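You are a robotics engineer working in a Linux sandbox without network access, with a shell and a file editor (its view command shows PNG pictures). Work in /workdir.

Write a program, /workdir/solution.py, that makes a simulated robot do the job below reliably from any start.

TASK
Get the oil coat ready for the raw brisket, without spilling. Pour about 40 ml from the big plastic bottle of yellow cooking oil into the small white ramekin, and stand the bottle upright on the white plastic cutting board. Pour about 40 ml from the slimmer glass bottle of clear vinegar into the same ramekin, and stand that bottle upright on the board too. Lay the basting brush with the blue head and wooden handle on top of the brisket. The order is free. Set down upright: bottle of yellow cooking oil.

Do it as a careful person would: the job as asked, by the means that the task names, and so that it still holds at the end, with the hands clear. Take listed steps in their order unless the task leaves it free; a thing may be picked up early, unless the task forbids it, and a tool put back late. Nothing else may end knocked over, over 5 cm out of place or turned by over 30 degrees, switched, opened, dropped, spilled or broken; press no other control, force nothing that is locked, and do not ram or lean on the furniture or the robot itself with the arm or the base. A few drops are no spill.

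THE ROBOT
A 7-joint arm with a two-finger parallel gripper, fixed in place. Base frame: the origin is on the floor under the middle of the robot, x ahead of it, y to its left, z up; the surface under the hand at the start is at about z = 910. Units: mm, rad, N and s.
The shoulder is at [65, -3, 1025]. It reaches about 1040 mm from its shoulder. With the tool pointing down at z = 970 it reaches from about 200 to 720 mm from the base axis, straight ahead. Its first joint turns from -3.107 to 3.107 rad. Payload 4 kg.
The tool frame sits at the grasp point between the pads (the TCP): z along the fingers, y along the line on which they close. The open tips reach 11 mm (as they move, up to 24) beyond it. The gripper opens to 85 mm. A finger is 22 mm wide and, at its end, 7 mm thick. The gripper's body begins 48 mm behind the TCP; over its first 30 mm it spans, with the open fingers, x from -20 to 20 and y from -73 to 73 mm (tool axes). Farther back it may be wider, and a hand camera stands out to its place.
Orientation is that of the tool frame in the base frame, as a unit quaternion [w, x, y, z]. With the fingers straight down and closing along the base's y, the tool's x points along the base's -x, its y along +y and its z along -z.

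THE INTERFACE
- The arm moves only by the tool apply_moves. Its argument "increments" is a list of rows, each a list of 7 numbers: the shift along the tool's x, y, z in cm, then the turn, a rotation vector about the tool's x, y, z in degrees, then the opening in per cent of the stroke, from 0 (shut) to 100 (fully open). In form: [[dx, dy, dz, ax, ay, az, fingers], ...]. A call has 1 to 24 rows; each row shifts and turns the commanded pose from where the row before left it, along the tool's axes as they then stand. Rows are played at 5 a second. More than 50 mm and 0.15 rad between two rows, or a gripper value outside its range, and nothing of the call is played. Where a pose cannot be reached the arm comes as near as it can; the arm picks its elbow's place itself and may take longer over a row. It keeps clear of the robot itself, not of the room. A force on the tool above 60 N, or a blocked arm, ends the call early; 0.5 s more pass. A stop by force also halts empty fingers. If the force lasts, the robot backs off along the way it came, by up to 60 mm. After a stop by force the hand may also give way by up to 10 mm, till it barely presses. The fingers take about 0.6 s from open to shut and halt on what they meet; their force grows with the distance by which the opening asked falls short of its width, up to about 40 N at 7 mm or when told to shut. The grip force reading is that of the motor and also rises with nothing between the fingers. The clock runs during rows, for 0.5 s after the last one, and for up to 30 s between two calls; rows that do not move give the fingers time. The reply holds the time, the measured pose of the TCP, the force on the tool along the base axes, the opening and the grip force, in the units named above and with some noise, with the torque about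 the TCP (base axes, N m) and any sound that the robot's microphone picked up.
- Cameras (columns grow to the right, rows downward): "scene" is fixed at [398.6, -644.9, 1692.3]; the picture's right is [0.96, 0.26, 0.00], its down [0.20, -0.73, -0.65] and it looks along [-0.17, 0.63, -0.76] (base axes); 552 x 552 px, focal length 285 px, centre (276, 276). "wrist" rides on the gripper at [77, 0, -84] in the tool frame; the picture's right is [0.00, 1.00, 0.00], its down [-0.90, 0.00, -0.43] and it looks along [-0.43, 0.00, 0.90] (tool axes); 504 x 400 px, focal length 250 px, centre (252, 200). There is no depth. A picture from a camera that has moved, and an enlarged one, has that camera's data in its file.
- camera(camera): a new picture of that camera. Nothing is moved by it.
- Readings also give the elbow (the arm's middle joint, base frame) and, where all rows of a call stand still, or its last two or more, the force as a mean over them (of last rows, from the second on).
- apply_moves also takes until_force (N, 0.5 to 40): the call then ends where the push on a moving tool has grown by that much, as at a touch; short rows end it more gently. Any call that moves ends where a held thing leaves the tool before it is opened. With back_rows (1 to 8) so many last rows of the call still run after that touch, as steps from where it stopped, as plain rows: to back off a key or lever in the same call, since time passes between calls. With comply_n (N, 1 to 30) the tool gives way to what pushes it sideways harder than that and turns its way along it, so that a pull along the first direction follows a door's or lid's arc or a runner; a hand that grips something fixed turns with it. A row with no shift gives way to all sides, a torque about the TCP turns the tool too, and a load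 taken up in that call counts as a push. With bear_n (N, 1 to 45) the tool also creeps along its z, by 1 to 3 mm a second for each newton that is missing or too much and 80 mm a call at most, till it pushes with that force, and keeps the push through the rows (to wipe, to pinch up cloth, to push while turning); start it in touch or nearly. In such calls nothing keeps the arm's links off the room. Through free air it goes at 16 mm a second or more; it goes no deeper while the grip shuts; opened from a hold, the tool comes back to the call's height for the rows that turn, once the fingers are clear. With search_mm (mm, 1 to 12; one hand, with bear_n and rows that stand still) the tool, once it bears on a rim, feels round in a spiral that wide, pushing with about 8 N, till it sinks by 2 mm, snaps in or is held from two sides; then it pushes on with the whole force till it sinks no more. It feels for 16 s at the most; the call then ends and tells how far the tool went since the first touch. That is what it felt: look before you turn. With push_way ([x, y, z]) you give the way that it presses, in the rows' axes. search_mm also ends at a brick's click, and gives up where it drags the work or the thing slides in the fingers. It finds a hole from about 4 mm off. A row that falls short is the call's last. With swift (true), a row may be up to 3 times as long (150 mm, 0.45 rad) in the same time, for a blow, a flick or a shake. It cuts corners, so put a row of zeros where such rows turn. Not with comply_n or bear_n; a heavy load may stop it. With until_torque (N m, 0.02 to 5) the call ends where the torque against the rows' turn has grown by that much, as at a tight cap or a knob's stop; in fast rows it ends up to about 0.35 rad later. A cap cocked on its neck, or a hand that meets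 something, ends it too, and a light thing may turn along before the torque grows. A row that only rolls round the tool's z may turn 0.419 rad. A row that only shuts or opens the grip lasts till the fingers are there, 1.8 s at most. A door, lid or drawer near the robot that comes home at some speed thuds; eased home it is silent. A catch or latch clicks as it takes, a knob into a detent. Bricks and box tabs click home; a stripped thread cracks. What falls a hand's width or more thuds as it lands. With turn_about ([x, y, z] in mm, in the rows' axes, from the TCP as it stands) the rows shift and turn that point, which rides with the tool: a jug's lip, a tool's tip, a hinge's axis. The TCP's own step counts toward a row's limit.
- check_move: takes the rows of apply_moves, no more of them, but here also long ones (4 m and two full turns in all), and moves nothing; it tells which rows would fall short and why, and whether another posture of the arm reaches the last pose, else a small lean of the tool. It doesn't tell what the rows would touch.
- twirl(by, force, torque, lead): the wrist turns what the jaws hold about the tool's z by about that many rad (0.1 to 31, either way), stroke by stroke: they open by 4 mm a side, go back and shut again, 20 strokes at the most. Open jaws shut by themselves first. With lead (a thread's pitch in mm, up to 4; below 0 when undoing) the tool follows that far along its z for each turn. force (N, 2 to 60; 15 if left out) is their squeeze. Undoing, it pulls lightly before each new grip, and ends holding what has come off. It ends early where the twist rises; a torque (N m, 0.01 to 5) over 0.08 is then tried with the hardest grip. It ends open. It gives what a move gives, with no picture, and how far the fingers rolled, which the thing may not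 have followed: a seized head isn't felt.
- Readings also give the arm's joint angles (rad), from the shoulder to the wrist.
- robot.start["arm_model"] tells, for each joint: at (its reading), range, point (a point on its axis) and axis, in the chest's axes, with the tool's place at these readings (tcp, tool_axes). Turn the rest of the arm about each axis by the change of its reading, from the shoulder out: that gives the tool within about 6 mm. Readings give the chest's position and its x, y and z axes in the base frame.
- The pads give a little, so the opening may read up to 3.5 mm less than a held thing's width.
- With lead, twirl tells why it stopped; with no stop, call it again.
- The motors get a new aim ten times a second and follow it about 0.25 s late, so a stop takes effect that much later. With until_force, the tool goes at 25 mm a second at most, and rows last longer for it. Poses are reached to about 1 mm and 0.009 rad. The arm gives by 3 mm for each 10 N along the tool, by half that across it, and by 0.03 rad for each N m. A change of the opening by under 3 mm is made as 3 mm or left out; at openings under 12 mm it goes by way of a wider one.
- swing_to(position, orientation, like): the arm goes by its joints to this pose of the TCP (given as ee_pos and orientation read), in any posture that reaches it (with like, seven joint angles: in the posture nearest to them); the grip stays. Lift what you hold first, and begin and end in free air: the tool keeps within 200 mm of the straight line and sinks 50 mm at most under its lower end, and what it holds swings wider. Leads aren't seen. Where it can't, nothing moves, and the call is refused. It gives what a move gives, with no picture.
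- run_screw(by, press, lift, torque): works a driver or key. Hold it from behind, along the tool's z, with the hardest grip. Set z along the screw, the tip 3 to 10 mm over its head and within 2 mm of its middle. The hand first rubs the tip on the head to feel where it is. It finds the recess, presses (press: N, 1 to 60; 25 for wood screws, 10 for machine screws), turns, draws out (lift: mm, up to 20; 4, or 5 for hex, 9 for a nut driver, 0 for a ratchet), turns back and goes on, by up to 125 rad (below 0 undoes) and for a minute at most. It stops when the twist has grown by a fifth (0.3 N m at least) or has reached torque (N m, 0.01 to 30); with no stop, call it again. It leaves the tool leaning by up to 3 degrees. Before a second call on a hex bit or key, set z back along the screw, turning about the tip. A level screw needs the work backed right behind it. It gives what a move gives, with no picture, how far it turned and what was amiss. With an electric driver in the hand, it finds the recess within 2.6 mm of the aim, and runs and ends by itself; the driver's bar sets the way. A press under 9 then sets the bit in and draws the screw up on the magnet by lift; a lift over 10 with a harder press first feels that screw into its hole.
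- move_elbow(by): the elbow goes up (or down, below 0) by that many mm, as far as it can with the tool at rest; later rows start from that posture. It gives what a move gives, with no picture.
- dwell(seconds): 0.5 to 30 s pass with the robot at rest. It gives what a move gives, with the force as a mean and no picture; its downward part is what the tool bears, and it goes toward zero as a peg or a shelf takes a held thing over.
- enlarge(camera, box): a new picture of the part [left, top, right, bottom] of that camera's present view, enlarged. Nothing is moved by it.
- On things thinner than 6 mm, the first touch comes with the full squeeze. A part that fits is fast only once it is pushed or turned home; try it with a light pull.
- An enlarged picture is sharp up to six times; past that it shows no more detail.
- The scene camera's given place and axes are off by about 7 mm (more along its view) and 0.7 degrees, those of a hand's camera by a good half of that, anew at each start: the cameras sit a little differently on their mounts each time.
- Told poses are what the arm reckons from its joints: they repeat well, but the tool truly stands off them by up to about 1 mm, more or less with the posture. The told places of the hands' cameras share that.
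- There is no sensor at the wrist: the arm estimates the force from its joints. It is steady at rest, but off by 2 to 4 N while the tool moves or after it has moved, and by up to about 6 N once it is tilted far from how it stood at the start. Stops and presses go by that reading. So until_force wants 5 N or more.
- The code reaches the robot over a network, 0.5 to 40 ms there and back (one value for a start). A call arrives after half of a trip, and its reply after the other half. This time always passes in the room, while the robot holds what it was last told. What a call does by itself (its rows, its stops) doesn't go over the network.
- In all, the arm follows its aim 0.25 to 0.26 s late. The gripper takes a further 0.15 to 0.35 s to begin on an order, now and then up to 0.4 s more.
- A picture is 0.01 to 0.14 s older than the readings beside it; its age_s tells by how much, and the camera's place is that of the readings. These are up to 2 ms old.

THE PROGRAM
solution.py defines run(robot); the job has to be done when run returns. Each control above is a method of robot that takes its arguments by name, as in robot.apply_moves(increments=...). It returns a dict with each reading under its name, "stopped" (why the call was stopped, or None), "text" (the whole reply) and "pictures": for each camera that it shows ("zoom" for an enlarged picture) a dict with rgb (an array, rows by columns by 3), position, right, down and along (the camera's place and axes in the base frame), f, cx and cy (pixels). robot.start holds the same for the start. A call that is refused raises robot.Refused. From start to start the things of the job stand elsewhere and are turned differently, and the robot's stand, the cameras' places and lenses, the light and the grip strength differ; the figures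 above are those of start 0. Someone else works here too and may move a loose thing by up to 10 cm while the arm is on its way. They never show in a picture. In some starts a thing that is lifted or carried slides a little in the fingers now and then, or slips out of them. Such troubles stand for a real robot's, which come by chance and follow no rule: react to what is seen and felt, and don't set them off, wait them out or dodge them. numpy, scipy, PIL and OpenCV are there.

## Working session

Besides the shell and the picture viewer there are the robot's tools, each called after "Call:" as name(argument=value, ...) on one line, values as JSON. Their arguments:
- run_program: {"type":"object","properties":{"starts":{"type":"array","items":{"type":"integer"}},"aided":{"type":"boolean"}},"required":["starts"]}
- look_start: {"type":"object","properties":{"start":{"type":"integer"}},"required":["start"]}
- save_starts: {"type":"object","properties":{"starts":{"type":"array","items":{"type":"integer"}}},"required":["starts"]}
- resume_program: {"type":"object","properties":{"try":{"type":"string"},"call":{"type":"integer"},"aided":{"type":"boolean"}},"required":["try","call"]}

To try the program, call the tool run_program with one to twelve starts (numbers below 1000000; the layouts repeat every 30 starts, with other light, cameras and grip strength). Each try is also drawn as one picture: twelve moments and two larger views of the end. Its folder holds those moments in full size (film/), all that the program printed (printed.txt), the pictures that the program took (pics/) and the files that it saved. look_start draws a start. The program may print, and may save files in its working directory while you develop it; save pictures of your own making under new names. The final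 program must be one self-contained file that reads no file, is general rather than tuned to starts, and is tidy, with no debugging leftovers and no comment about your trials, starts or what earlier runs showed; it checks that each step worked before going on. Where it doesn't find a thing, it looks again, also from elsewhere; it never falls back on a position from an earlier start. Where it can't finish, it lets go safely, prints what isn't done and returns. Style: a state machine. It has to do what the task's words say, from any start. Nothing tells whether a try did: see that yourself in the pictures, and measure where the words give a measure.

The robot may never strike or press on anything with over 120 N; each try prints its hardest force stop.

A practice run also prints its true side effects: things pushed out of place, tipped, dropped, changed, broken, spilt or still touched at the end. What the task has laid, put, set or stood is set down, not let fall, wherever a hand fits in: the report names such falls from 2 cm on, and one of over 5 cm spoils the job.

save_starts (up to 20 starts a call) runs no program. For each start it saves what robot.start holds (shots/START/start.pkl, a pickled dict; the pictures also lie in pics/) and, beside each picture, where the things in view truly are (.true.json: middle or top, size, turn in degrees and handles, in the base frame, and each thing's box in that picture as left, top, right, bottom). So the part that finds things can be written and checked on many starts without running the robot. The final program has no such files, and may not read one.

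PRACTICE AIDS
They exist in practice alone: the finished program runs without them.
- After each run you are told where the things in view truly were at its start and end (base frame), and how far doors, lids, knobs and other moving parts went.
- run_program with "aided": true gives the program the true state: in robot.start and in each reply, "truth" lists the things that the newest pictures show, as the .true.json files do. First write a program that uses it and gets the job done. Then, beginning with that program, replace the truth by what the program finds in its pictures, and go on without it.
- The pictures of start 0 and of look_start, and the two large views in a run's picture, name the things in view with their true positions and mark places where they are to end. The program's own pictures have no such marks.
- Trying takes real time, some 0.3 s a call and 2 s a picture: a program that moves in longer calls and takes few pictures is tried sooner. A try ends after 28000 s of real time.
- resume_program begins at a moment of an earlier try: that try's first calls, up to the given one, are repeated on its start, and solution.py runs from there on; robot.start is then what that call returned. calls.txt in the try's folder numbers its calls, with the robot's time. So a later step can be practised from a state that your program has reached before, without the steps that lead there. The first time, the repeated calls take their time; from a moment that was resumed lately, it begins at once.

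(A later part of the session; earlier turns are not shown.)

```bash
cd /workdir; cat src/c_arm.py src/d_view.py
```

```text
# ---------------------------------------------------------------- moving

class Lost(Trouble):
    """The held thing has left the fingers."""


class Slid(Trouble):
    """The held bottle sits badly in the fingers."""


class Arm:
    """Sends moves to the robot, keeps the commanded pose, and raises Trouble where a move does not arrive."""

    def __init__(self, robot, kinematics):
        self.robot, self.kin = robot, kinematics
        self.opening = 100.0
        self.note(robot.start)
        self.aim = self.tcp, self.axes

    def note(self, reply):
        self.time, self.gap = reply["t"], reply["finger_gap"]
        self.tcp, self.joints = np.array(reply["ee_pos"], float), np.array(reply["joint angles"], float)
        self.axes = Rotation.from_quat(np.roll(reply["orientation"], -1)).as_matrix()
        self.force = np.array(reply.get("mean force", reply["force"]), float)
        return reply

    def state(self):
        """The commanded pose as a hand state, its azimuth unwound as the first joint is."""
        tcp, axes = self.aim
        azimuth = self.joints[0] + wrap(np.arctan2(axes[1, 2], axes[0, 2]) - self.joints[0])
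        return np.array([*tcp, azimuth, -np.arcsin(axes[2, 2]), np.arctan2(-axes[2, 1], axes[2, 0])])

    def play(self, poses, **options):
        """One row to each pose. Tells whether a touch that was asked for has ended the move."""
        rows, (tcp, axes) = [], self.aim
        for next_tcp, next_axes in poses:
            spin = Rotation.from_matrix(axes.T @ next_axes).as_rotvec(degrees=True)
            rows.append([*map(float, axes.T @ (next_tcp - tcp) / 10), *map(float, spin), self.opening])
            tcp, axes = next_tcp, next_axes
        reply = self.note(self.robot.apply_moves(increments=rows, **options))
        short = any("out of reach" in key for key in reply)
        self.aim = (self.tcp, self.axes) if reply["stopped"] or short else (tcp, axes)
        self.check(reply["stopped"], touch_wanted="until_force" in options)
        if short:
            raise Trouble("a pose was out of reach")
        return bool(reply["stopped"])

    @staticmethod
    def check(stopped, touch_wanted=False):
        if stopped and "left the tool" in stopped:
            raise Lost("the held thing left the fingers")
        if stopped and not touch_wanted:
            raise Trouble(f"a move was stopped: {stopped}")

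    def glide(self, states, step=25.0, **options):
        """Along a chain of hand states, easing in and out."""
        length = np.r_[0, np.cumsum(np.linalg.norm(np.diff(states, axis=0) * Planner.STATE_SCALE, axis=1) + 1e-6)]
        calls = int(length[-1] / (20 * step)) + 1
        count = int(length[-1] / calls / step) + (3 if length[-1] > step else 1)
        speed = np.minimum(1, np.minimum(np.arange(count) + 1, count - np.arange(count)) / 2.5)
        for call in range(calls):
            at = length[-1] * (call + np.cumsum(speed) / speed.sum()) / calls
            path = np.column_stack([np.interp(at, length, column) for column in states.T])
            if self.play(zip(*poses_of(path)), **options):
                return True
        return False

    def line(self, tcp, axes, step=20.0, **options):
        """Straight to a pose."""
        start, start_axes = self.aim
        spin = Rotation.from_matrix(start_axes.T @ axes).as_rotvec()
        count = int(max(np.linalg.norm(tcp - start) / step, np.linalg.norm(spin) / 0.1)) + 1
        poses = [(start + share * (tcp - start), start_axes @ Rotation.from_rotvec(share * spin).as_matrix())
                 for share in np.arange(1, count + 1) / count]
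        return any(self.play(poses[first:first + 24], **options) for first in range(0, count, 24))

    def shift(self, by, step=20.0, **options):
        return self.line(self.aim[0] + by, self.aim[1], step, **options)

    def touch(self, expected, beyond, force, step=1.6):
        """Slowly to a place and beyond it; tells whether a touch came. An early one counts only if it comes again."""
        axes, before = self.aim[1], np.full(3, np.inf)
        while self.line(expected + beyond, axes, step, until_force=force):
            left = np.linalg.norm(expected + beyond - self.tcp) - np.linalg.norm(beyond)
            if left < 4 or np.linalg.norm(self.tcp - before) < 2:
                return True
            before = self.tcp
        return False

    def swing(self, joints):
        """To a posture, by the joints; in halves where the robot will not go there at once."""
        tcp, axes, _ = self.kin.forward(joints[None])
        orientation = np.roll(Rotation.from_matrix(axes[0]).as_quat(), 1)
        try:
            reply = self.robot.swing_to(position=tcp[0].tolist(), orientation=orientation.tolist(), like=joints.tolist())
        except self.robot.Refused:
            if np.abs(joints - self.joints).max() < 0.4:
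                raise Trouble("a swing was refused") from None
            self.swing((self.joints + joints) / 2)
            return self.swing(joints)
        self.note(reply)
        self.aim = (self.tcp, self.axes) if reply["stopped"] else (tcp[0], axes[0])
        self.check(reply["stopped"])

    def fingers(self, opening):
        self.opening = float(opening)
        self.play([self.aim] * 3)

    def rest(self, seconds):
        self.note(self.robot.dwell(seconds=seconds))
# ---------------------------------------------------------------- pictures

class View:
    """A picture with its camera. The mount is a correction (shift, rotation vector) in the camera's own axes."""

    def __init__(self, picture, mount=np.zeros(6), balance=np.ones(3)):
        self.picture = picture
        self.rgb = (np.asarray(picture["rgb"]) * balance).astype(np.float32)
        self.size = np.array(self.rgb.shape[1::-1])
        self.f, self.centre = picture["f"], np.array([picture["cx"], picture["cy"]])
        self.valid = np.ones(self.rgb.shape[:2], np.float32)
        self.set_mount(mount)

    def set_mount(self, mount):
        told = np.array([self.picture[key] for key in ("right", "down", "along")], float)
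        self.position = self.picture["position"] + mount[:3] @ told
        self.axes = Rotation.from_rotvec(mount[3:]).as_matrix() @ told

    def depth(self, points):
        return (points - self.position) @ self.axes[2]

    def project(self, points):
        local = (points - self.position) @ self.axes.T
        return self.centre + self.f * local[..., :2] / np.maximum(local[..., 2:], 1e-3)

    def rays(self, pixels):
        flat = (pixels - self.centre) / self.f
        return flat @ self.axes[:2] + self.axes[2]

    def on_plane(self, pixels, z):
        rays = self.rays(pixels)
        return self.position + rays * ((z - self.position[2]) / rays[..., 2:])

    def homography(self, z):
        """Maps (x, y, 1) on a level plane to array indices (column, row, 1) in the picture."""
        lens = np.array([[self.f, 0, self.centre[0] - 0.5], [0, self.f, self.centre[1] - 0.5], [0, 0, 1]])
        return lens @ self.axes @ np.column_stack([np.eye(3)[:, :2], z * UP - self.position])

    def sample(self, image, pixels):
        """An image's values at a grid of pixels; NaN outside the picture and on the fingers."""
        at = np.clip(pixels - 0.5, -9999, 9999).astype(np.float32)
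        values = cv2.remap(image, at, None, cv2.INTER_LINEAR, borderMode=cv2.BORDER_REPLICATE)
        values[cv2.remap(self.valid, at, None, cv2.INTER_LINEAR) < 0.99] = np.nan
        return values


def outline_edges(view, image, points, reach):
    """Where the image drops across the outline of a convex shape: (model points as blends, normals, found pixels)."""
    pixels, front = view.project(points), np.flatnonzero(view.depth(points) > 12)
    hull = front[cv2.convexHull(pixels[front].astype(np.float32), returnPoints=False)[:, 0]]
    ends = np.column_stack([hull, np.roll(hull, -1)])
    sides = pixels[ends[:, 1]] - pixels[ends[:, 0]]
    lengths = np.linalg.norm(sides, axis=1) + 1e-9
    run = np.cumsum(lengths)
    at = np.linspace(0, run[-1], int(min(run[-1], 6000)), endpoint=False)
    side = np.searchsorted(run, at)
    share = 1 - (run[side] - at) / lengths[side]
    places = pixels[ends[side, 0]] + share[:, None] * sides[side]
    inside = np.flatnonzero(np.all((places > 0) & (places < view.size), axis=1))
    chosen = np.r_[0, inside[::len(inside) // 160 + 1]]
    at, side, share = at[chosen], side[chosen], share[chosen]
    blend = np.zeros((len(at), len(points)))
    blend[np.arange(len(at)), ends[side, 0]], blend[np.arange(len(at)), ends[side, 1]] = 1 - share, share
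    normals = sides[side, ::-1] * [1, -1] / lengths[side, None]
    scale = view.f / view.depth(blend @ points)
    offsets = np.maximum(reach * scale, 2.5)[:, None] * np.linspace(-1, 1, 41)
    grid = (blend @ pixels)[:, None] + offsets[..., None] * normals[:, None]
    drop = -ndimage.gaussian_filter1d(view.sample(image, grid), 1.5, axis=1, order=1, mode="nearest")
    seen = np.isfinite(drop[:, 20])
    drop = np.nan_to_num(drop)
    best = drop.argmax(1)
    height = drop.max(1) * 4 * np.maximum(1, 1 / (offsets[:, 1] - offsets[:, 0]) / 1.5)
    peak = np.maximum(drop - 0.6 * drop.max(1, keepdims=True), 0) * (np.abs(np.arange(41) - best[:, None]) <= 5) + 1e-12
    found = (grid * peak[..., None]).sum(1) / peak.sum(1)[:, None]
    return blend[seen], (normals / scale[:, None])[seen], found[seen], height[seen]


def fit_outlines(model, guess, spread, reaches, contrast):
    """Adjusts a model till the outlines of its convex shapes lie on the images' edges.

    model(params) gives a list of (view, image, the shape's points). Returns the parameters, and the share
    of the visible outlines along which an edge agrees.
    """
    params, agree = np.array(guess, float), 0.0
    for reach in reaches:
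        edges, visible = {}, 0
        for index, (view, image, points) in enumerate(model(params)):
            if view.depth(points.mean(0)) > 30:
                *parts, height = outline_edges(view, image, points, reach)
                visible += len(height)
                if np.any(height > contrast):
                    edges[index] = [part[height > contrast] for part in parts]
        if sum(len(blend) for blend, _, _ in edges.values()) < 20:
            return params, 0.0

        def misses(trial):
            sights = model(trial)
            return np.concatenate([((blend @ sights[index][0].project(sights[index][2]) - found) * normals).sum(1)
                                   for index, (blend, normals, found) in edges.items()])

        def cost(trial):
            miss = misses(trial) / (0.1 * reach + 0.2)
            return np.r_[np.sign(miss) * np.sqrt(np.log1p(miss ** 2)), (trial - guess) / spread]

        params = optimize.least_squares(cost, params, x_scale=spread, max_nfev=15).x
        agree = (np.abs(misses(params)) < 0.5 * reach).sum() / visible
    return params, agree
```

```bash
cd /workdir; cat src/e_find.py
```

```text
# ---------------------------------------------------------------- finding things

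def hide_fingers(view):
    """Marks where the open gripper may stand in a wrist picture as not valid."""
    outline = np.array([(74, 20), (125, 20), (190, 90), (300, 140), (300, 300), (0, 300), (0, 135), (102, 135),
                        (100, 115), (74, 80)])
    for side in (-1, 1):
        cv2.fillPoly(view.valid, [(view.centre + outline * [side, 1] * view.f / 250).astype(np.int32)], 0)
    return view


def white_balance(views):
    """Channel gains that make the bright, colourless things (board, ramekin, paper) a light grey."""
    pixels = np.concatenate([view.rgb[::3, ::3][view.valid[::3, ::3] > 0] for view in views])
    low = pixels.min(1)
    bright = pixels[(low > np.percentile(low, 96)) & (low > 0.75 * pixels.max(1))]
    return 200 / np.median(bright, axis=0)


def ramp(value, low, high):
    return np.clip((value - low) / (high - low), 0, 1)


def lightness(rgb):
    return rgb.min(-1) / 200


def white(rgb):
    return ramp(rgb.min(-1), 70, 130) * ramp(rgb.min(-1) / (rgb.max(-1) + 1), 0.72, 0.85)


def yellow(rgb):
    red, green, blue = np.moveaxis(rgb, -1, 0)
    return ramp(green - blue, 15, 95) * ramp(green / (red + 1), 0.78, 0.88)


def dark_green(rgb):
    red, green, blue = np.moveaxis(rgb + 8, -1, 0)
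    return ramp(green / red, 1.0, 1.25) * ramp(blue / green, 1.15, 0.98) * ramp(green, 170, 120)


def blue(rgb):
    return ramp((rgb[..., 2] - np.maximum(rgb[..., 0], rgb[..., 1])) / (rgb[..., 2] + 30), 0.0, 0.25)


def ring_colour(rgb, bottle):
    return dark_green(rgb) if bottle is OIL else blue(rgb) ** 2 * ramp(rgb[..., 1], 190, 150)


def wood(rgb):
    red, green, blue = np.moveaxis(rgb, -1, 0)
    return ramp(red - blue, 12, 50) * ramp(green / (red + 1), 0.6, 0.7) * ramp(green / (red + 1), 0.93, 0.87)


def meat(rgb):
    red, green, blue = np.moveaxis(rgb, -1, 0)
    return ramp(red - green, 8, 20) * ramp(red - green - 2.5 * (green - blue), -5, 5) * ramp(green / (red + 1), 0.25, 0.35)


def box(length, width, middle=0.0):
    return lambda u, v: (np.abs(u - middle) < length / 2) & (np.abs(v) < width / 2)


def ring(inner, outer):
    return lambda u, v: (np.hypot(u, v) >= inner) & (np.hypot(u, v) < outer)


class Chart:
    """The counter seen from above, put together from several views. Arrays are indexed by x, then y."""

    def __init__(self, views, cell, corner=Room.CORNER[:2], size=np.multiply(Room.SHAPE[:2], Room.CELL)):
        self.views, self.cell, self.corner = views, cell, np.asarray(corner)
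        self.shape = tuple(int(side / cell) for side in size)

    def mean(self, colour, height):
        """A colour score on a level plane, averaged over the views; what only few of them see counts less."""
        grid = np.array([[0, self.cell, self.corner[0]], [self.cell, 0, self.corner[1]], [0, 0, 1]])
        total = 0.0
        for view in self.views:
            layers = np.dstack([colour(view.rgb) * view.valid, view.valid]).astype(np.float32)
            total += cv2.warpPerspective(layers, view.homography(COUNTER + height) @ grid, self.shape[::-1],
                                         flags=cv2.INTER_LINEAR | cv2.WARP_INVERSE_MAP)
        return total[..., 0] / (total[..., 1] + 0.7)

    def places(self):
        return self.corner + self.cell * np.moveaxis(np.indices(self.shape), 0, -1)

    def contrast(self, scores, inside, around, reach, yaw=0.0):
        """At each place, the mean score inside a pattern less that around it."""
        steps = np.arange(-(reach // self.cell), reach // self.cell + 1) * self.cell
        u, v, _ = np.moveaxis(np.stack(np.meshgrid(steps, steps, 0, indexing="ij"), -1)[:, :, 0] @ turn(2, yaw), -1, 0)
        plus = inside(u, v)
        minus = around(u, v) & ~plus
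        return cv2.filter2D(scores, -1, plus / plus.sum() - minus / minus.sum(), borderType=cv2.BORDER_CONSTANT)

    def best(self, match, yaws=(0.0,)):
        """(x, y, yaw) where match(yaw) is highest, and that value."""
        peaks = []
        for yaw in yaws:
            scores = match(yaw)
            peaks.append((scores.max(), *(self.corner + self.cell * np.array(np.unravel_index(scores.argmax(), self.shape))), yaw))
        score, *pose = max(peaks)
        return np.array(pose), score


def rounded_box(x, y, yaw, length, width, corner, heights):
    """Points round a level box with rounded corners, at each of the heights."""
    angles = (np.arange(24) + 0.5) * np.pi / 12
    rim = np.sign(heading(angles)) * [length / 2 - corner, width / 2 - corner, 0] + corner * heading(angles)
    return np.vstack([rim @ turn(2, yaw).T + [x, y, z] for z in heights])


def board_shape(x, y, yaw, bleed):
    return rounded_box(x, y, yaw, BOARD_SIZE[0] + 2 * bleed, BOARD_SIZE[1] + 2 * bleed, 15.0,
                       (COUNTER + 3, COUNTER + BOARD_THICKNESS - 1))


def ramekin_shape(x, y, z, bleed=0.0):
    return np.vstack([circle((x, y), radius + bleed, z + height, 60)
                      for radius, height in ((44.5, 43), (44, 45), (42.3, 46), (41, 1))])


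def find_board(views):
    chart = Chart(views, 6.0)
    scores = chart.mean(white, BOARD_THICKNESS)
    return chart.best(lambda yaw: chart.contrast(scores, box(*BOARD_SIZE), box(*(BOARD_SIZE + 60)), 280, yaw),
                      np.radians(np.arange(0, 180, 3)))


def find_ramekin(views):
    chart = Chart(views, 3.0)
    scores = chart.mean(white, RAMEKIN_HEIGHT - 3)
    return chart.best(lambda _: chart.contrast(scores, ring(35, 44), ring(50, 64), 66))


def calibrate(views, board, ramekin):
    """Fits the wrist camera's mount to the outlines of the board and the ramekin, whose sizes and heights are known."""
    images = [lightness(view.rgb) for view in views]

    def model(params):
        for view in views:
            view.set_mount(params[:6])
        shapes = board_shape(*params[6:9], params[11]), ramekin_shape(*params[9:11], COUNTER, params[12])
        return [(view, image, shape) for view, image in zip(views, images) for shape in shapes]

    spread = np.array([3, 3, 5, 0.005, 0.005, 0.005, 10, 10, 0.05, 10, 10, 1, 1])
    params, agree = fit_outlines(model, np.r_[np.zeros(6), board, ramekin[:2], 1.0, 1.0], spread, (18, 9, 5, 3), 0.1)
    model(params)
    return params[:6], params[6:9], params[9:11], agree


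def best_foot(chart, board, match):
    """The foot on the counter or the board where match(height of the foot) is highest, and that value."""
    scores = np.where(on_board(board, chart.places()), match(BOARD_THICKNESS), match(0.0))
    (x, y, _), score = chart.best(lambda _: scores)
    return np.array([x, y, COUNTER + BOARD_THICKNESS * on_board(board, np.array([x, y]))]), score


def find_vinegar(views, board):
    """The foot of the standing vinegar bottle, by the blue ring on its neck; and how sure it is."""
    chart = Chart(views, 2.5)

    def match(base):
        neck = chart.mean(blue, base + VINEGAR.ring_height)
        return np.minimum(chart.contrast(neck, ring(12, 17), ring(0, 9), 18),
                          chart.contrast(neck, ring(12, 17), ring(20, 28), 30))

    return best_foot(chart, board, match)


def find_oil(views, board):
    """The foot of the standing oil bottle, by the green ring over the yellow oil; and how sure it is."""
    chart = Chart(views, 2.5)

    def match(base):
        neck = chart.contrast(chart.mean(dark_green, base + OIL.ring_height), ring(0, 15), ring(20, 30), 32)
        return np.minimum(neck, chart.contrast(chart.mean(yellow, base + 22), ring(0, 42), ring(65, 85), 86))

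    return best_foot(chart, board, match)


def fit_oil(views, foot):
    """The foot and the turn of the square oil bottle, from the outline of the oil in it."""
    images = [yellow(view.rgb) for view in views]

    def model(params):
        x, y, yaw, width, depth = params
        points = rounded_box(x, y, yaw, width, width, 20.0, (foot[2] + 4, foot[2] + depth))
        return [(view, image, points) for view, image in zip(views, images)]

    fits = [fit_outlines(model, [*foot[:2], yaw, 90.0, 40.0], np.array([4, 4, 0.5, 4, 15]), (14, 7, 4), 0.1)
            for yaw in np.radians([0, 30, 60])]
    x, y, yaw = max(fits, key=lambda fit: fit[1])[0][:3]
    return np.array([x, y, foot[2]]), yaw


def find_brush(chart, height, yaws):
    """(x, y, yaw) of the brush's middle, the yaw pointing to its head; and how sure it is."""
    head, handle = chart.mean(blue, height), chart.mean(wood, height)

    def match(yaw):
        blues = chart.contrast(head, box(*BRUSH_HEAD), box(*BRUSH_HEAD + [28, 28, 0]), 125, yaw)
        woods = chart.contrast(handle, box(*BRUSH_HANDLE), box(*BRUSH_HANDLE + [24, 30, 0]), 125, yaw)
        return np.sqrt(np.maximum(blues, 0) * np.maximum(woods, 0))

    return chart.best(match, yaws)


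def brush_slide(view, points, along):
    """How far a held brush has slid toward its head, given the points that lay so far along it from its middle."""
    rgb, pixels = cv2.GaussianBlur(view.rgb, (0, 0), 2), view.project(points)[None]
    lit = ramp(rgb.max(-1), 50, 80)
    handle, head = (np.nan_to_num(view.sample((colour(rgb) - 0.4) * lit, pixels)[0]) for colour in (wood, blue))
    return max(np.arange(-40.0, 110.0, 2.0), key=lambda slide: handle[box(*BRUSH_HANDLE)(along - slide, 0)].sum()
               + head[box(*BRUSH_HEAD)(along - slide, 0)].sum() - abs(slide) / 25)


def meat_share(view, place, z):
    """How much of the surface about a place looks like meat."""
    patch = np.array([*place[:2], z]) + np.stack(np.meshgrid(*[np.arange(-50.0, 51, 2)] * 2, 0), -1)[:, :, 0]
    return np.nan_to_num(view.sample(meat(view.rgb), view.project(patch))).mean()


def find_brisket(views):
    """(x, y, yaw) of the middle and long axis of the brisket's top, and how sure it is."""
    chart = Chart(views, 5.0)
    scores = chart.mean(meat, 38.0)
    (x, y, _), score = chart.best(lambda _: chart.contrast(scores, ring(0, 85), ring(170, 220), 220))
    parts, _ = ndimage.label(ndimage.binary_opening(ndimage.binary_closing(scores > 0.5 * score, iterations=4), iterations=4))
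    places = chart.places()
    near = parts[np.hypot(places[..., 0] - x, places[..., 1] - y) < 40].max()
    if near == 0:
        return np.array([x, y, 0.0]), 0.0
    places = places[ndimage.binary_fill_holes(parts == near)]
    axis = np.linalg.eigh(np.cov(places.T))[1][:, 1]
    return np.array([*places.mean(0), np.arctan2(axis[1], axis[0])]), score


def sweep_heights(view, others):
    """At half size, the height of what each pixel shows: that of the level plane on which other views agree best."""
    def features(view):
        tone, valid = (cv2.resize(image, None, fx=0.5, fy=0.5, interpolation=cv2.INTER_AREA)
                       for image in (np.log(view.rgb + 12), view.valid))
        return np.dstack([tone - 0.7 * cv2.GaussianBlur(tone, (0, 0), 3), valid])

    halve = np.array([[0.5, 0, -0.25], [0, 0.5, -0.25], [0, 0, 1]])
    above = view.position[2] - COUNTER
    heights = np.r_[-COUNTER, -600, -400, -250, -150, -90, -50, -22, above * (1 - 0.981 ** np.arange(52))]
    own, theirs = features(view), [features(other) for other in others]
    costs = []
    for height in heights:
        back = np.linalg.inv(halve @ view.homography(COUNTER + height))
        best = second = 1.0
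        for other, image in zip(others, theirs):
            warped = cv2.warpPerspective(image, halve @ other.homography(COUNTER + height) @ back, own.shape[1::-1],
                                         flags=cv2.INTER_LINEAR | cv2.WARP_INVERSE_MAP)
            unlike = cv2.transform(cv2.absdiff(warped, own), np.array([[1, 1, 1, 30]]) / 3)
            unlike = cv2.GaussianBlur(np.minimum(unlike, 0.15), (0, 0), 1.4)
            best, second = np.minimum(best, unlike), np.minimum(second, np.maximum(best, unlike))
        costs.append((best + second) / 2 + 0.004 * (abs(height) > 15))
    costs = np.array(costs)
    found, least = heights[costs.argmin(0)], costs.min(0)
    higher = np.where(heights[:, None, None] > np.maximum(found, 0) + 40, costs, 1).min(0)
    dark = cv2.resize(lightness(view.rgb), own.shape[1::-1], interpolation=cv2.INTER_AREA) < 0.4
    sure = (least < 0.13) & (own[..., 3] > 0.99) & (dark | (higher > least + 0.013))
    return np.where(sure, found, np.nan).astype(np.float32)


def map_clutter(views, things, board, shoulder):
    """The height of what stands on each cell of the counter, leaving out the things whose shapes are known."""
    chart = Chart(views, Room.CELL)
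    grid = np.array([[0, Room.CELL, chart.corner[0]], [Room.CELL, 0, chart.corner[1]], [0, 0, 1]])
    halve = np.array([[0.5, 0, -0.25], [0, 0.5, -0.25], [0, 0, 1]])
    levels = (np.arange(38) + 0.5) * Room.CELL
    solid = np.zeros((len(levels), *chart.shape))
    for view in views:
        apart = np.array([np.linalg.norm(other.position - view.position) for other in views])
        heights = sweep_heights(view, [views[index] for index in np.argsort(apart) if apart[index] > 60][:6])
        for tiers in things.values():
            points = np.vstack([circle((x, y), radius + 4, z, 12) for x, y, radius, top in tiers for z in (COUNTER, top)])
            if view.depth(points).min() > 15:
                cv2.fillConvexPoly(heights, cv2.convexHull((view.project(points) / 2).astype(np.int32)), np.nan)
        for votes, level in zip(solid, levels):
            seen = cv2.warpPerspective(heights, halve @ view.homography(COUNTER + level) @ grid, chart.shape[::-1],
                                       flags=cv2.INTER_NEAREST | cv2.WARP_INVERSE_MAP, borderValue=np.nan)
            votes += np.where(seen < level, -1, 1.5 * (seen < level + 45))
    places = chart.places()
    open_air = on_board(board, places) | (np.linalg.norm(places - shoulder[:2], axis=-1) < 260)
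    for (x, y, radius, _), *_ in things.values():
        open_air |= np.linalg.norm(places - [x, y], axis=-1) < radius + 25
    solid += np.where(open_air, -1.0, 0.25)
    heights = Room.CELL * np.concatenate([0 * solid[:1], np.cumsum(solid, axis=0)]).argmax(0)
    return ndimage.median_filter(heights, 3)


def surface_height(views, place):
    """The height of a patterned surface about a place: that at which the views' pictures of it are most alike."""
    patch = np.array([*place[:2], 0.0]) + np.stack(np.meshgrid(*[np.arange(-24.0, 25, 3)] * 2, 0), -1)[:, :, 0]
    images = [cv2.GaussianBlur(view.rgb.mean(2), (0, 0), 0.8) for view in views]
    heights, alike = COUNTER + np.arange(10.0, 90.0), []
    seeing = [(view, image) for view, image in zip(views, images) if all(
        np.isfinite(view.sample(image, view.project(patch + z * UP))).all() for z in heights[[0, -1]])]
    if len(seeing) < 2:
        return None
    for z in heights:
        looks = [view.sample(image, view.project(patch + z * UP)) for view, image in seeing]
        alike.append(np.corrcoef([(look - cv2.GaussianBlur(look, (0, 0), 3)).ravel() for look in looks]).mean())
    return heights[np.argmax(alike)]


# ---------------------------------------------------------------- close looks

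def find_ring(view, bottle, centre, axes, normal, reach):
    """The middle of a bottle's ring on a plane through its expected place, and how well it matches at that size.

    The axes have x up the bottle. Only the ring's near side is matched, as its top may mirror the light.
    """
    radius, width = bottle.ring_size
    middle, scale = view.project(centre), view.f / view.depth(centre)
    half = int(1.8 * radius * scale)
    _, across, along = (view.position - centre) @ axes
    angles = np.arctan2(across, along) + np.linspace(-1.4, 2 * np.pi - 1.4, 36, endpoint=False)
    lower, upper = (np.int32(16 * (view.project(centre + (radius * heading(angles)[:, ::-1] + [x, 0, 0]) @ axes.T)
                                   - middle + half)) for x in (-width / 2, width / 2))
    band, whole = np.zeros((2, 2 * half + 1, 2 * half + 1), np.uint8)
    cv2.fillPoly(band, [np.vstack([lower[:17], upper[16::-1]])], 1, shift=4)
    cv2.fillConvexPoly(whole, cv2.convexHull(np.vstack([lower, upper])), 1, shift=4)
    around = cv2.dilate(whole, None, iterations=int(3 * scale)) - whole
    row = np.ones((1, 2 * int(3 * scale) + 1), np.uint8)
    parts = np.array([band, band & cv2.dilate(around, row), around, around & cv2.dilate(band, row)])
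    pattern = np.tensordot([0.6, 0.4, -1.0, -0.5] / (parts.sum((1, 2)) + 1), parts, 1)
    scores = cv2.filter2D(ring_colour(view.rgb, bottle), -1, pattern, borderType=cv2.BORDER_CONSTANT)
    pixels = np.moveaxis(np.indices(scores.shape)[::-1], 0, -1) + 0.5
    scores[np.linalg.norm(pixels - middle, axis=-1) > reach * scale] = 0
    if scores.max() < 0.15:
        return None, 0.0
    near = np.linalg.norm(pixels - pixels.reshape(-1, 2)[scores.argmax()], axis=-1) < 6 * scale
    weights = np.maximum(scores - 0.85 * scores.max(), 0) * near
    ray = view.rays(np.tensordot(weights, pixels) / weights.sum())
    return view.position + ray * ((centre - view.position) @ normal) / (ray @ normal), scores.max()


def find_held_ring(view, hold, tcp, axes):
    """Where the ring of a held bottle shows clearly in the tool frame, or None. Its size tells how near it is.

    Each search has a reach across the line of sight and shifts along it, and starts from the last result.
    """
    ring, bottle = hold.ring, hold.bottle
    for reach, shifts in ((38, range(-36, 25, 6)), (10, range(-18, 25, 6)), (6, range(-6, 7, 2))):
        finds = []
        for trial in ring + np.outer(shifts, unit(ring + hold.bias - (view.position - tcp) @ axes)):
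            centre = tcp + axes @ (trial + hold.bias)
            place, score = find_ring(view, bottle, centre, axes @ hold.frame(trial), view.axes[2], reach)
            if place is not None and -42 < trial[2] + (place - centre) @ axes[:, 2] - bottle.grip_short < 9:
                finds.append((trial + (place - centre) @ axes, score))
        if not finds:
            return None
        rings, scores = map(np.array, zip(*finds))
        ring = np.average(rings, axis=0, weights=np.maximum(scores - 0.96 * scores.max(), 0))
    return ring if scores.max() > 0.4 else None


def ring_likeness(view, hold, tcp, axes):
    """How much what shows of the held ring looks as when it was last placed, and how much of that it still covers."""
    centre = tcp + axes @ (hold.ring + hold.bias)
    offsets = (np.moveaxis(np.indices(view.valid.shape)[::-1], 0, -1) - view.project(centre)) * [1, 1.6]
    near = np.linalg.norm(offsets, axis=-1) < 26 * view.f / view.depth(centre)
    now, before = (ring_colour(each.rgb[near], hold.bottle) for each in (view, hold.view))
    common = np.minimum(now, before).sum() + 75
    return 2 * common / (now.sum() + before.sum() + 150), common / (before.sum() + 75)


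def fit_ramekin(view, guess, reaches):
    """The middle of the ramekin's foot near a guess, and how well its outline shows."""
    image = np.log(view.rgb.min(2) + 10)
    return fit_outlines(lambda foot: [(view, image, ramekin_shape(*foot))], guess, np.array([8.0, 8.0, 2.0]), reaches, 0.15)


def inner_wall(view, foot, image, heights):
    """An image's values round the ramekin's inner wall, a row for each height; NaN where it is not seen."""
    wall = foot + RAMEKIN_BORE * heading(np.radians(np.arange(0.0, 360.0, 1.5))) + heights[:, None, None] * UP
    sight = view.position - wall
    at_rim = wall + sight * ((foot[2] + RAMEKIN_HEIGHT - wall[..., 2]) / sight[..., 2])[..., None]
    values = view.sample(image, view.project(wall))
    values[(np.linalg.norm((at_rim - foot)[..., :2], axis=-1) > RAMEKIN_BORE - 1) | (view.depth(wall) < 15)] = np.nan
    return values


def oil_shows(view, foot):
    """Whether a stream or a pool of oil shows in the ramekin."""
    return np.sum(inner_wall(view, foot, yellow(view.rgb), np.arange(1.0, 44.0)) > 0.35) > 15


def wall_profile(view, foot):
    """For heights on the ramekin's inner wall, how clearly a liquid ends there (0 to 1; NaN where it is not seen).

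    Under oil the wall looks yellow or olive, and under vinegar a little bluish.
    """
    heights = np.arange(3.0, 36.0, 0.25)
    dryness = inner_wall(view, foot, np.log(view.rgb + 5) @ np.float32([4, -4, 0.6]), heights)
    rise = np.ma.masked_invalid(np.clip((dryness[12:] - dryness[:-12]) / 0.3, -0.33, 1))
    profile = ndimage.gaussian_filter1d(rise.mean(1).filled(0), 1.5)
    return heights[6:-6], np.where(rise.count(1) >= 10, profile, np.nan)


def read_volume(view, foot, last):
    """The ml in the ramekin, which were `last` a moment ago; None where the level does not show."""
    heights, profile = wall_profile(view, foot)
    volumes = ML_PER_MM * (heights - RAMEKIN_FLOOR)
    edges = np.nan_to_num(profile) * (volumes > last - 20) * (volumes < last + 45)
    if edges.max() < (0.3 if last >= 8 or oil_shows(view, foot) else 0.7):
        return 0.0 if last < 8 and np.isfinite(profile[volumes > 15]).all() else None
    parts, count = ndimage.label(edges > max(0.29, 0.55 * edges.max()))
    top = parts == count
    return max(0.0, np.average(volumes[top], weights=edges[top] - 0.25))
```

```bash
cd /workdir; sed -n 1,300p src/f_job.py
```

```text
# ---------------------------------------------------------------- the job

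class State(Enum):
    SURVEY = auto()
    CHOOSE = auto()
    GRASP = auto()
    POUR = auto()
    STAND = auto()
    PICK_BRUSH = auto()
    LAY_BRUSH = auto()
    RECOVER = auto()
    FINISH = auto()


def survey_states(shoulder, round_number):
    """Hand states on two arcs from which the wrist camera overlooks the counter; each round stands a little aside."""
    aside = round_number % 3
    arcs = []
    for radius, z, pitch, azimuths, skew in ((350, 1390, 41, np.linspace(75, -90, 12), 40),
                                             (380, 1370, 60, np.linspace(-45, 45, 8), np.linspace(-30, 20, 8))):
        azimuths = azimuths - 5 * aside
        xy = shoulder[:2] + (radius + 10 * aside) * heading(np.radians(azimuths))[:, :2]
        arcs.append(np.column_stack(np.broadcast_arrays(*xy.T, z - 8 * aside, *np.radians(
            np.broadcast_arrays(azimuths + skew, pitch, 0)))))
    return np.vstack(arcs)


class Job:
    """The state machine. Each state does one step, checks it and names the next state; Trouble leads to RECOVER."""
    MOST_TROUBLES = 12
    MOST_ATTEMPTS = 5
    RUN_ON = 2.0, 0.35      # what still runs after the order to tip back: ml, and seconds' worth of the flow

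    def __init__(self, robot):
        self.robot = robot
        self.kin = Kinematics(robot.start)
        self.room = Room(self.kin)
        self.planner = Planner(self.kin, self.room)
        self.arm = Arm(robot, self.kin)
        self.mount, self.balance = np.zeros(6), np.ones(3)
        self.views, self.surveys, self.fresh, self.mapped = [], 0, False, False
        self.board = self.ramekin = self.brisket = self.brush = self.faces = None
        self.feet, self.poured, self.brush_laid = {}, {OIL: 0.0, VINEGAR: 0.0}, False
        self.level, self.base = 0.0, {OIL: 0.0}
        self.plan, self.hold, self.brush_held = None, None, None
        self.troubles, self.attempts, self.in_doubt = 0, Counter(), False

    def run(self):
        steps = {State.SURVEY: self.survey, State.CHOOSE: self.choose, State.GRASP: self.grasp, State.POUR: self.pour,
                 State.STAND: self.stand, State.PICK_BRUSH: self.pick_brush, State.LAY_BRUSH: self.lay_brush,
                 State.RECOVER: self.recover}
        state = State.SURVEY
        while state is not State.FINISH:
            try:
                state = steps[state]()
            except (Trouble, self.robot.Refused) as trouble:
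                print(f"{state.name}: {trouble}")
                self.troubles, self.in_doubt = self.troubles + 1, True
                if isinstance(trouble, Lost):
                    self.hold, self.brush_held, self.attempts["set down"] = None, None, 0
                if isinstance(trouble, Slid) and state is State.POUR:
                    self.planner.slides[self.hold.bottle] += 1
                state = State.RECOVER if self.troubles < self.MOST_TROUBLES + 8 else State.FINISH
        self.finish()

    # ------------------------------------------------------------ helpers

    def look(self):
        return View(self.robot.camera(camera="wrist")["pictures"]["wrist"], self.mount, self.balance)

    def swing(self, joints, spheres):
        route = self.planner.swing_route(self.arm.joints, joints, spheres)
        if route is None:
            raise Trouble("no free way for the arm")
        for posture in route[1:]:
            self.arm.swing(posture)

    def move(self, *states, **options):
        return self.arm.glide(np.vstack([self.arm.state(), *states]), **options)

    def place_bottle(self, bottle, foot):
        self.feet[bottle] = foot
        self.room.set_thing(bottle.name, foot, bottle.tiers)

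    def place_ramekin(self, foot):
        self.ramekin = foot
        self.room.set_thing("ramekin", foot, [(RAMEKIN_RADIUS, RAMEKIN_HEIGHT)])

    def support(self, place):
        return COUNTER + BOARD_THICKNESS * on_board(self.board, place[:2])

    def needs_pour(self, bottle):
        return self.poured[bottle] < DOSE_ML - 4.5

    def stands_on_board(self, bottle):
        return bottle in self.feet and on_board(self.board, self.feet[bottle][:2], bottle.tiers[0][0] - 10)

    def open_work(self):
        work = [f"pour the {bottle.name}" for bottle in (OIL, VINEGAR) if self.needs_pour(bottle)]
        work += [f"stand the {bottle.name} on the board" for bottle in (OIL, VINEGAR) if not self.stands_on_board(bottle)]
        return work + ["lay the brush on the brisket"] * (not self.brush_laid)

    # ------------------------------------------------------------ looking round and choosing

    def survey(self):
        """Looks over the counter and finds the things anew."""
        if not self.surveys:
            self.arm.shift(max(0, COUNTER + 352 - self.arm.tcp[2]) * UP, step=30)
            near = np.linalg.norm(Chart([], Room.CELL).places() - self.kin.shoulder[:2], axis=-1) < 200
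            self.room.set_clutter(np.where(near, 0.0, 330.0))
        states = survey_states(self.kin.shoulder, self.surveys)
        self.surveys += 1
        postures = self.kin.inverse(*poses_of(states), 1)
        self.swing(postures[0], hand_spheres(STROKE))
        pictures = [self.look().picture]
        for posture in postures[1:]:
            self.arm.swing(posture)
            pictures.append(self.look().picture)
        self.balance = white_balance([hide_fingers(View(picture)) for picture in pictures])
        self.views = [hide_fingers(View(picture, self.mount, self.balance)) for picture in pictures]
        self.find_things()
        self.fresh, self.mapped, self.in_doubt = True, False, False
        return State.CHOOSE

    def find_things(self):
        views = self.views
        (board, board_score), (ramekin, ramekin_score) = find_board(views), find_ramekin(views)
        if board_score < 0.35 or ramekin_score < 0.25:
            raise Trouble("the board or the ramekin is not in sight")
        self.mount, self.board, ramekin, agree = calibrate(views, board, ramekin)
        if agree < 0.5:
            raise Trouble("the outlines of the board and the ramekin are not clear")
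        self.room.things = {}
        self.place_ramekin(np.array([*ramekin, COUNTER]))
        self.find_bottles()
        self.find_meat_and_brush()

    def find_bottles(self):
        """A faint find counts where the bottle stood last: the other one may hide a part of it."""
        before, self.feet = self.feet, {}
        for bottle, find, least in ((VINEGAR, find_vinegar, 0.15), (OIL, find_oil, 0.22)):
            foot, score = find(self.views, self.board)
            if score > least:
                if bottle is OIL:
                    foot, self.faces = fit_oil(self.views, foot)
                self.place_bottle(bottle, foot)
            elif score > least / 3 and bottle in before and np.linalg.norm(foot - before[bottle]) < 25:
                self.place_bottle(bottle, before[bottle])

    def find_meat_and_brush(self):
        """The brisket's height is measured once, as the brush may later lie on it."""
        yaws = np.radians(np.arange(0, 360, 4))
        brush, score = find_brush(Chart(self.views, 3.0), 10.0, yaws)
        self.brush, self.brush_laid = (brush, self.support(brush)) if score > 0.25 else None, False
        brisket, sure = find_brisket(self.views)
        top = None if sure < 0.4 else self.brisket[1] if self.brisket else surface_height(self.views, brisket)
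        self.brisket = None if top is None else (brisket, top)
        if self.brisket:
            brush, on_top = find_brush(Chart(self.views, 2.0, brisket[:2] - 260, (520, 520)), top - COUNTER + 8, yaws)
            self.brush_laid = on_top > 0.2 and np.linalg.norm(brush[:2] - brisket[:2]) < 70
            if on_top > max(score, 0.25):
                self.brush = brush, top

    def grip(self, hold, most_cost):
        """The azimuth from which a bottle can be taken in a hold, to pour from it or to move it; or None."""
        bottle = hold.bottle
        if bottle not in self.feet or self.attempts[bottle] >= self.MOST_ATTEMPTS:
            return None
        onward = self.spots(bottle) if isinstance(hold, NeckHold) else self.ramekin
        return self.planner.grip(hold, self.feet[bottle], self.faces if bottle is OIL else None, most_cost, onward)

    def bottle_choices(self):
        """(hold, most cost) in order of preference: pour with ample room, else first make room by moving a bottle."""
        moving = [VINEGAR, OIL]
        bottle = next((bottle for bottle in (OIL, VINEGAR) if self.needs_pour(bottle)), None)
        if bottle is not None:
            yield SideHold(bottle), Planner.EASY
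            other = VINEGAR if bottle is OIL else OIL
            with self.room.supposing(other.name, None, None):
                moving = [bottle, other] if self.grip(SideHold(bottle), Planner.EASY) is None else [other, bottle]
        necks = [NeckHold(each, *slant) for each in moving for slant in NeckHold.SLANTS]
        yield from [(hold, Planner.EASY) for hold in necks if not self.stands_on_board(hold.bottle)]
        if bottle is not None:
            yield SideHold(bottle), np.inf
            yield from [(hold, Planner.EASY) for hold in necks]

    def choose(self):
        """Picks the next step that has room: the oil, the vinegar, then the brush."""
        if self.fresh and not self.open_work() or self.troubles >= self.MOST_TROUBLES:
            return State.FINISH
        if not self.mapped:
            self.room.set_clutter(map_clutter(self.views, self.room.things, self.board, self.kin.shoulder))
            self.mapped = True
        if len(self.feet) == 2 or self.troubles > 1:
            for hold, most_cost in self.bottle_choices():
                azimuth = self.grip(hold, most_cost)
                if azimuth is not None:
                    self.plan = hold, azimuth
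                    return State.GRASP
            if not (self.brush_laid or self.brush is None or self.brisket is None
                    or self.attempts["brush"] >= self.MOST_ATTEMPTS):
                return State.PICK_BRUSH
        if not self.fresh:
            return State.SURVEY
        self.attempts["look again"] += 1
        if self.attempts["look again"] > 3:
            return State.FINISH
        raise Trouble("something is not in sight or cannot be got at")

    # ------------------------------------------------------------ the bottles

    def sight_bottle(self, bottle, foot, from_above):
        """A line on which the foot of a standing bottle lies, going by its ring; it must be about where it was."""
        centre, upright = foot + bottle.ring_height * UP, hand_axes(self.arm.state()[3])
        view = hide_fingers(self.look()) if from_above else self.look()
        ring, _ = find_ring(view, bottle, centre, upright, UP if from_above else upright[:, 2], 30.0)
        if ring is None or np.linalg.norm(ring - centre) > 22:
            raise Trouble(f"the {bottle.name} does not stand where it was expected")
        return view.position - bottle.ring_height * UP, unit(ring - view.position)

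    def ring_in_hand(self, view):
        """Where the held bottle's ring now is in the tool frame."""
        hold, arm = self.hold, self.arm
        if arm.gap < 10:
            raise Lost(f"the {hold.bottle.name} has left the fingers")
        likeness, cover = ring_likeness(view, hold, arm.tcp, arm.axes)
        ring = find_held_ring(view, hold, arm.tcp, arm.axes) if likeness < 0.75 else None
        if ring is not None:
            hold.view = view
            return ring
        if cover < 0.33:
            raise Slid(f"the {hold.bottle.name}'s neck is not where it should be in the hand")
        return hold.ring

    def check_hold(self, view=None):
        """Follows the held bottle by its ring, and objects when it has slid or leans too far."""
        hold = self.hold
        if isinstance(hold, SideHold):
            hold.ring = self.ring_in_hand(view or self.look())
            if np.any(np.abs(hold.upright()) > np.radians([15, 18])):
                raise Slid(f"the {hold.bottle.name} leans in the fingers")
        if self.arm.gap < hold.width - 14:
            raise (Lost if self.arm.gap < 10 else Slid)(f"the {hold.bottle.name} has slid in the fingers")

    def grasp(self):
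        """Comes to a bottle, looking at each stage, grips it and lifts it."""
        (hold, azimuth), arm = self.plan, self.arm
        bottle, sideways = hold.bottle, isinstance(hold, SideHold)
        self.attempts[bottle] += 1
        self.fresh, foot = False, self.feet[bottle]
        if bottle is OIL:
            azimuth -= np.clip(wrap(azimuth - self.faces, np.pi / 2), -0.045, 0.045)
        self.swing(self.planner.joints(hold.approach(foot, azimuth)[0], hold)[0], hand_spheres(STROKE))
        sights, support = [], foot[2]
        for stage in range(1, 4 if sideways else 3):
            sights.append(self.sight_bottle(bottle, foot, from_above=stage == 1 or not sideways))
            foot = meeting_point(sights, support)
            arm.opening = 100 * hold.OPEN_GAP / STROKE
            self.move(hold.approach(foot, azimuth)[stage], step=18)
        self.place_bottle(bottle, np.array([*foot[:2], support]))
        if hold.come_down:
            arm.touch(arm.aim[0] - hold.come_down * UP, -7 * UP, 6, step=3)
        arm.fingers(0)
        if abs(arm.gap - hold.width) > 6:
            raise Trouble(f"the fingers did not close well on the {bottle.name}")
        if sideways:
            hold.ring[0] = lever = foot[2] + bottle.ring_height - arm.tcp[2]
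            hold.view = self.look()
            ring = find_held_ring(hold.view, hold, arm.tcp, arm.axes)
            if ring is not None and np.linalg.norm(ring - hold.ring) < 11:
                hold.bias = ring - hold.ring
        self.hold = hold
        arm.shift(Planner.LIFT * UP, step=8)
        try:
            self.check_hold()
            if sideways and hold.ring[0] < lever - 12:
                raise Slid(f"the {bottle.name} did not come up with the hand")
        except Slid:
            self.touch_down(Planner.LIFT - 10)
            self.hold = None
            raise
        return State.POUR if sideways else State.STAND

    def aim(self, view, reaches, most_shift):
        """Finds the ramekin's foot, as this view has it, close to where it was."""
        foot, agree = fit_ramekin(view, self.ramekin, reaches)
        if agree < 0.5 or np.linalg.norm((foot - self.ramekin)[:2]) > most_shift:
            raise Trouble("the ramekin is not where it was expected")
        return foot

    def bring_over(self, sides=(-1, 1)):
        """Carries the bottle to where a pour with room begins, and gives that pour."""
        pour, route = self.planner.pour_route(self.arm.state(), self.hold, self.planner.pours(self.hold, self.ramekin, sides))
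        if pour is None:
            raise Trouble(f"no room to pour the {self.hold.bottle.name}")
        self.arm.glide(route)
        self.check_hold()
        return pour

    def ease(self, states):
```

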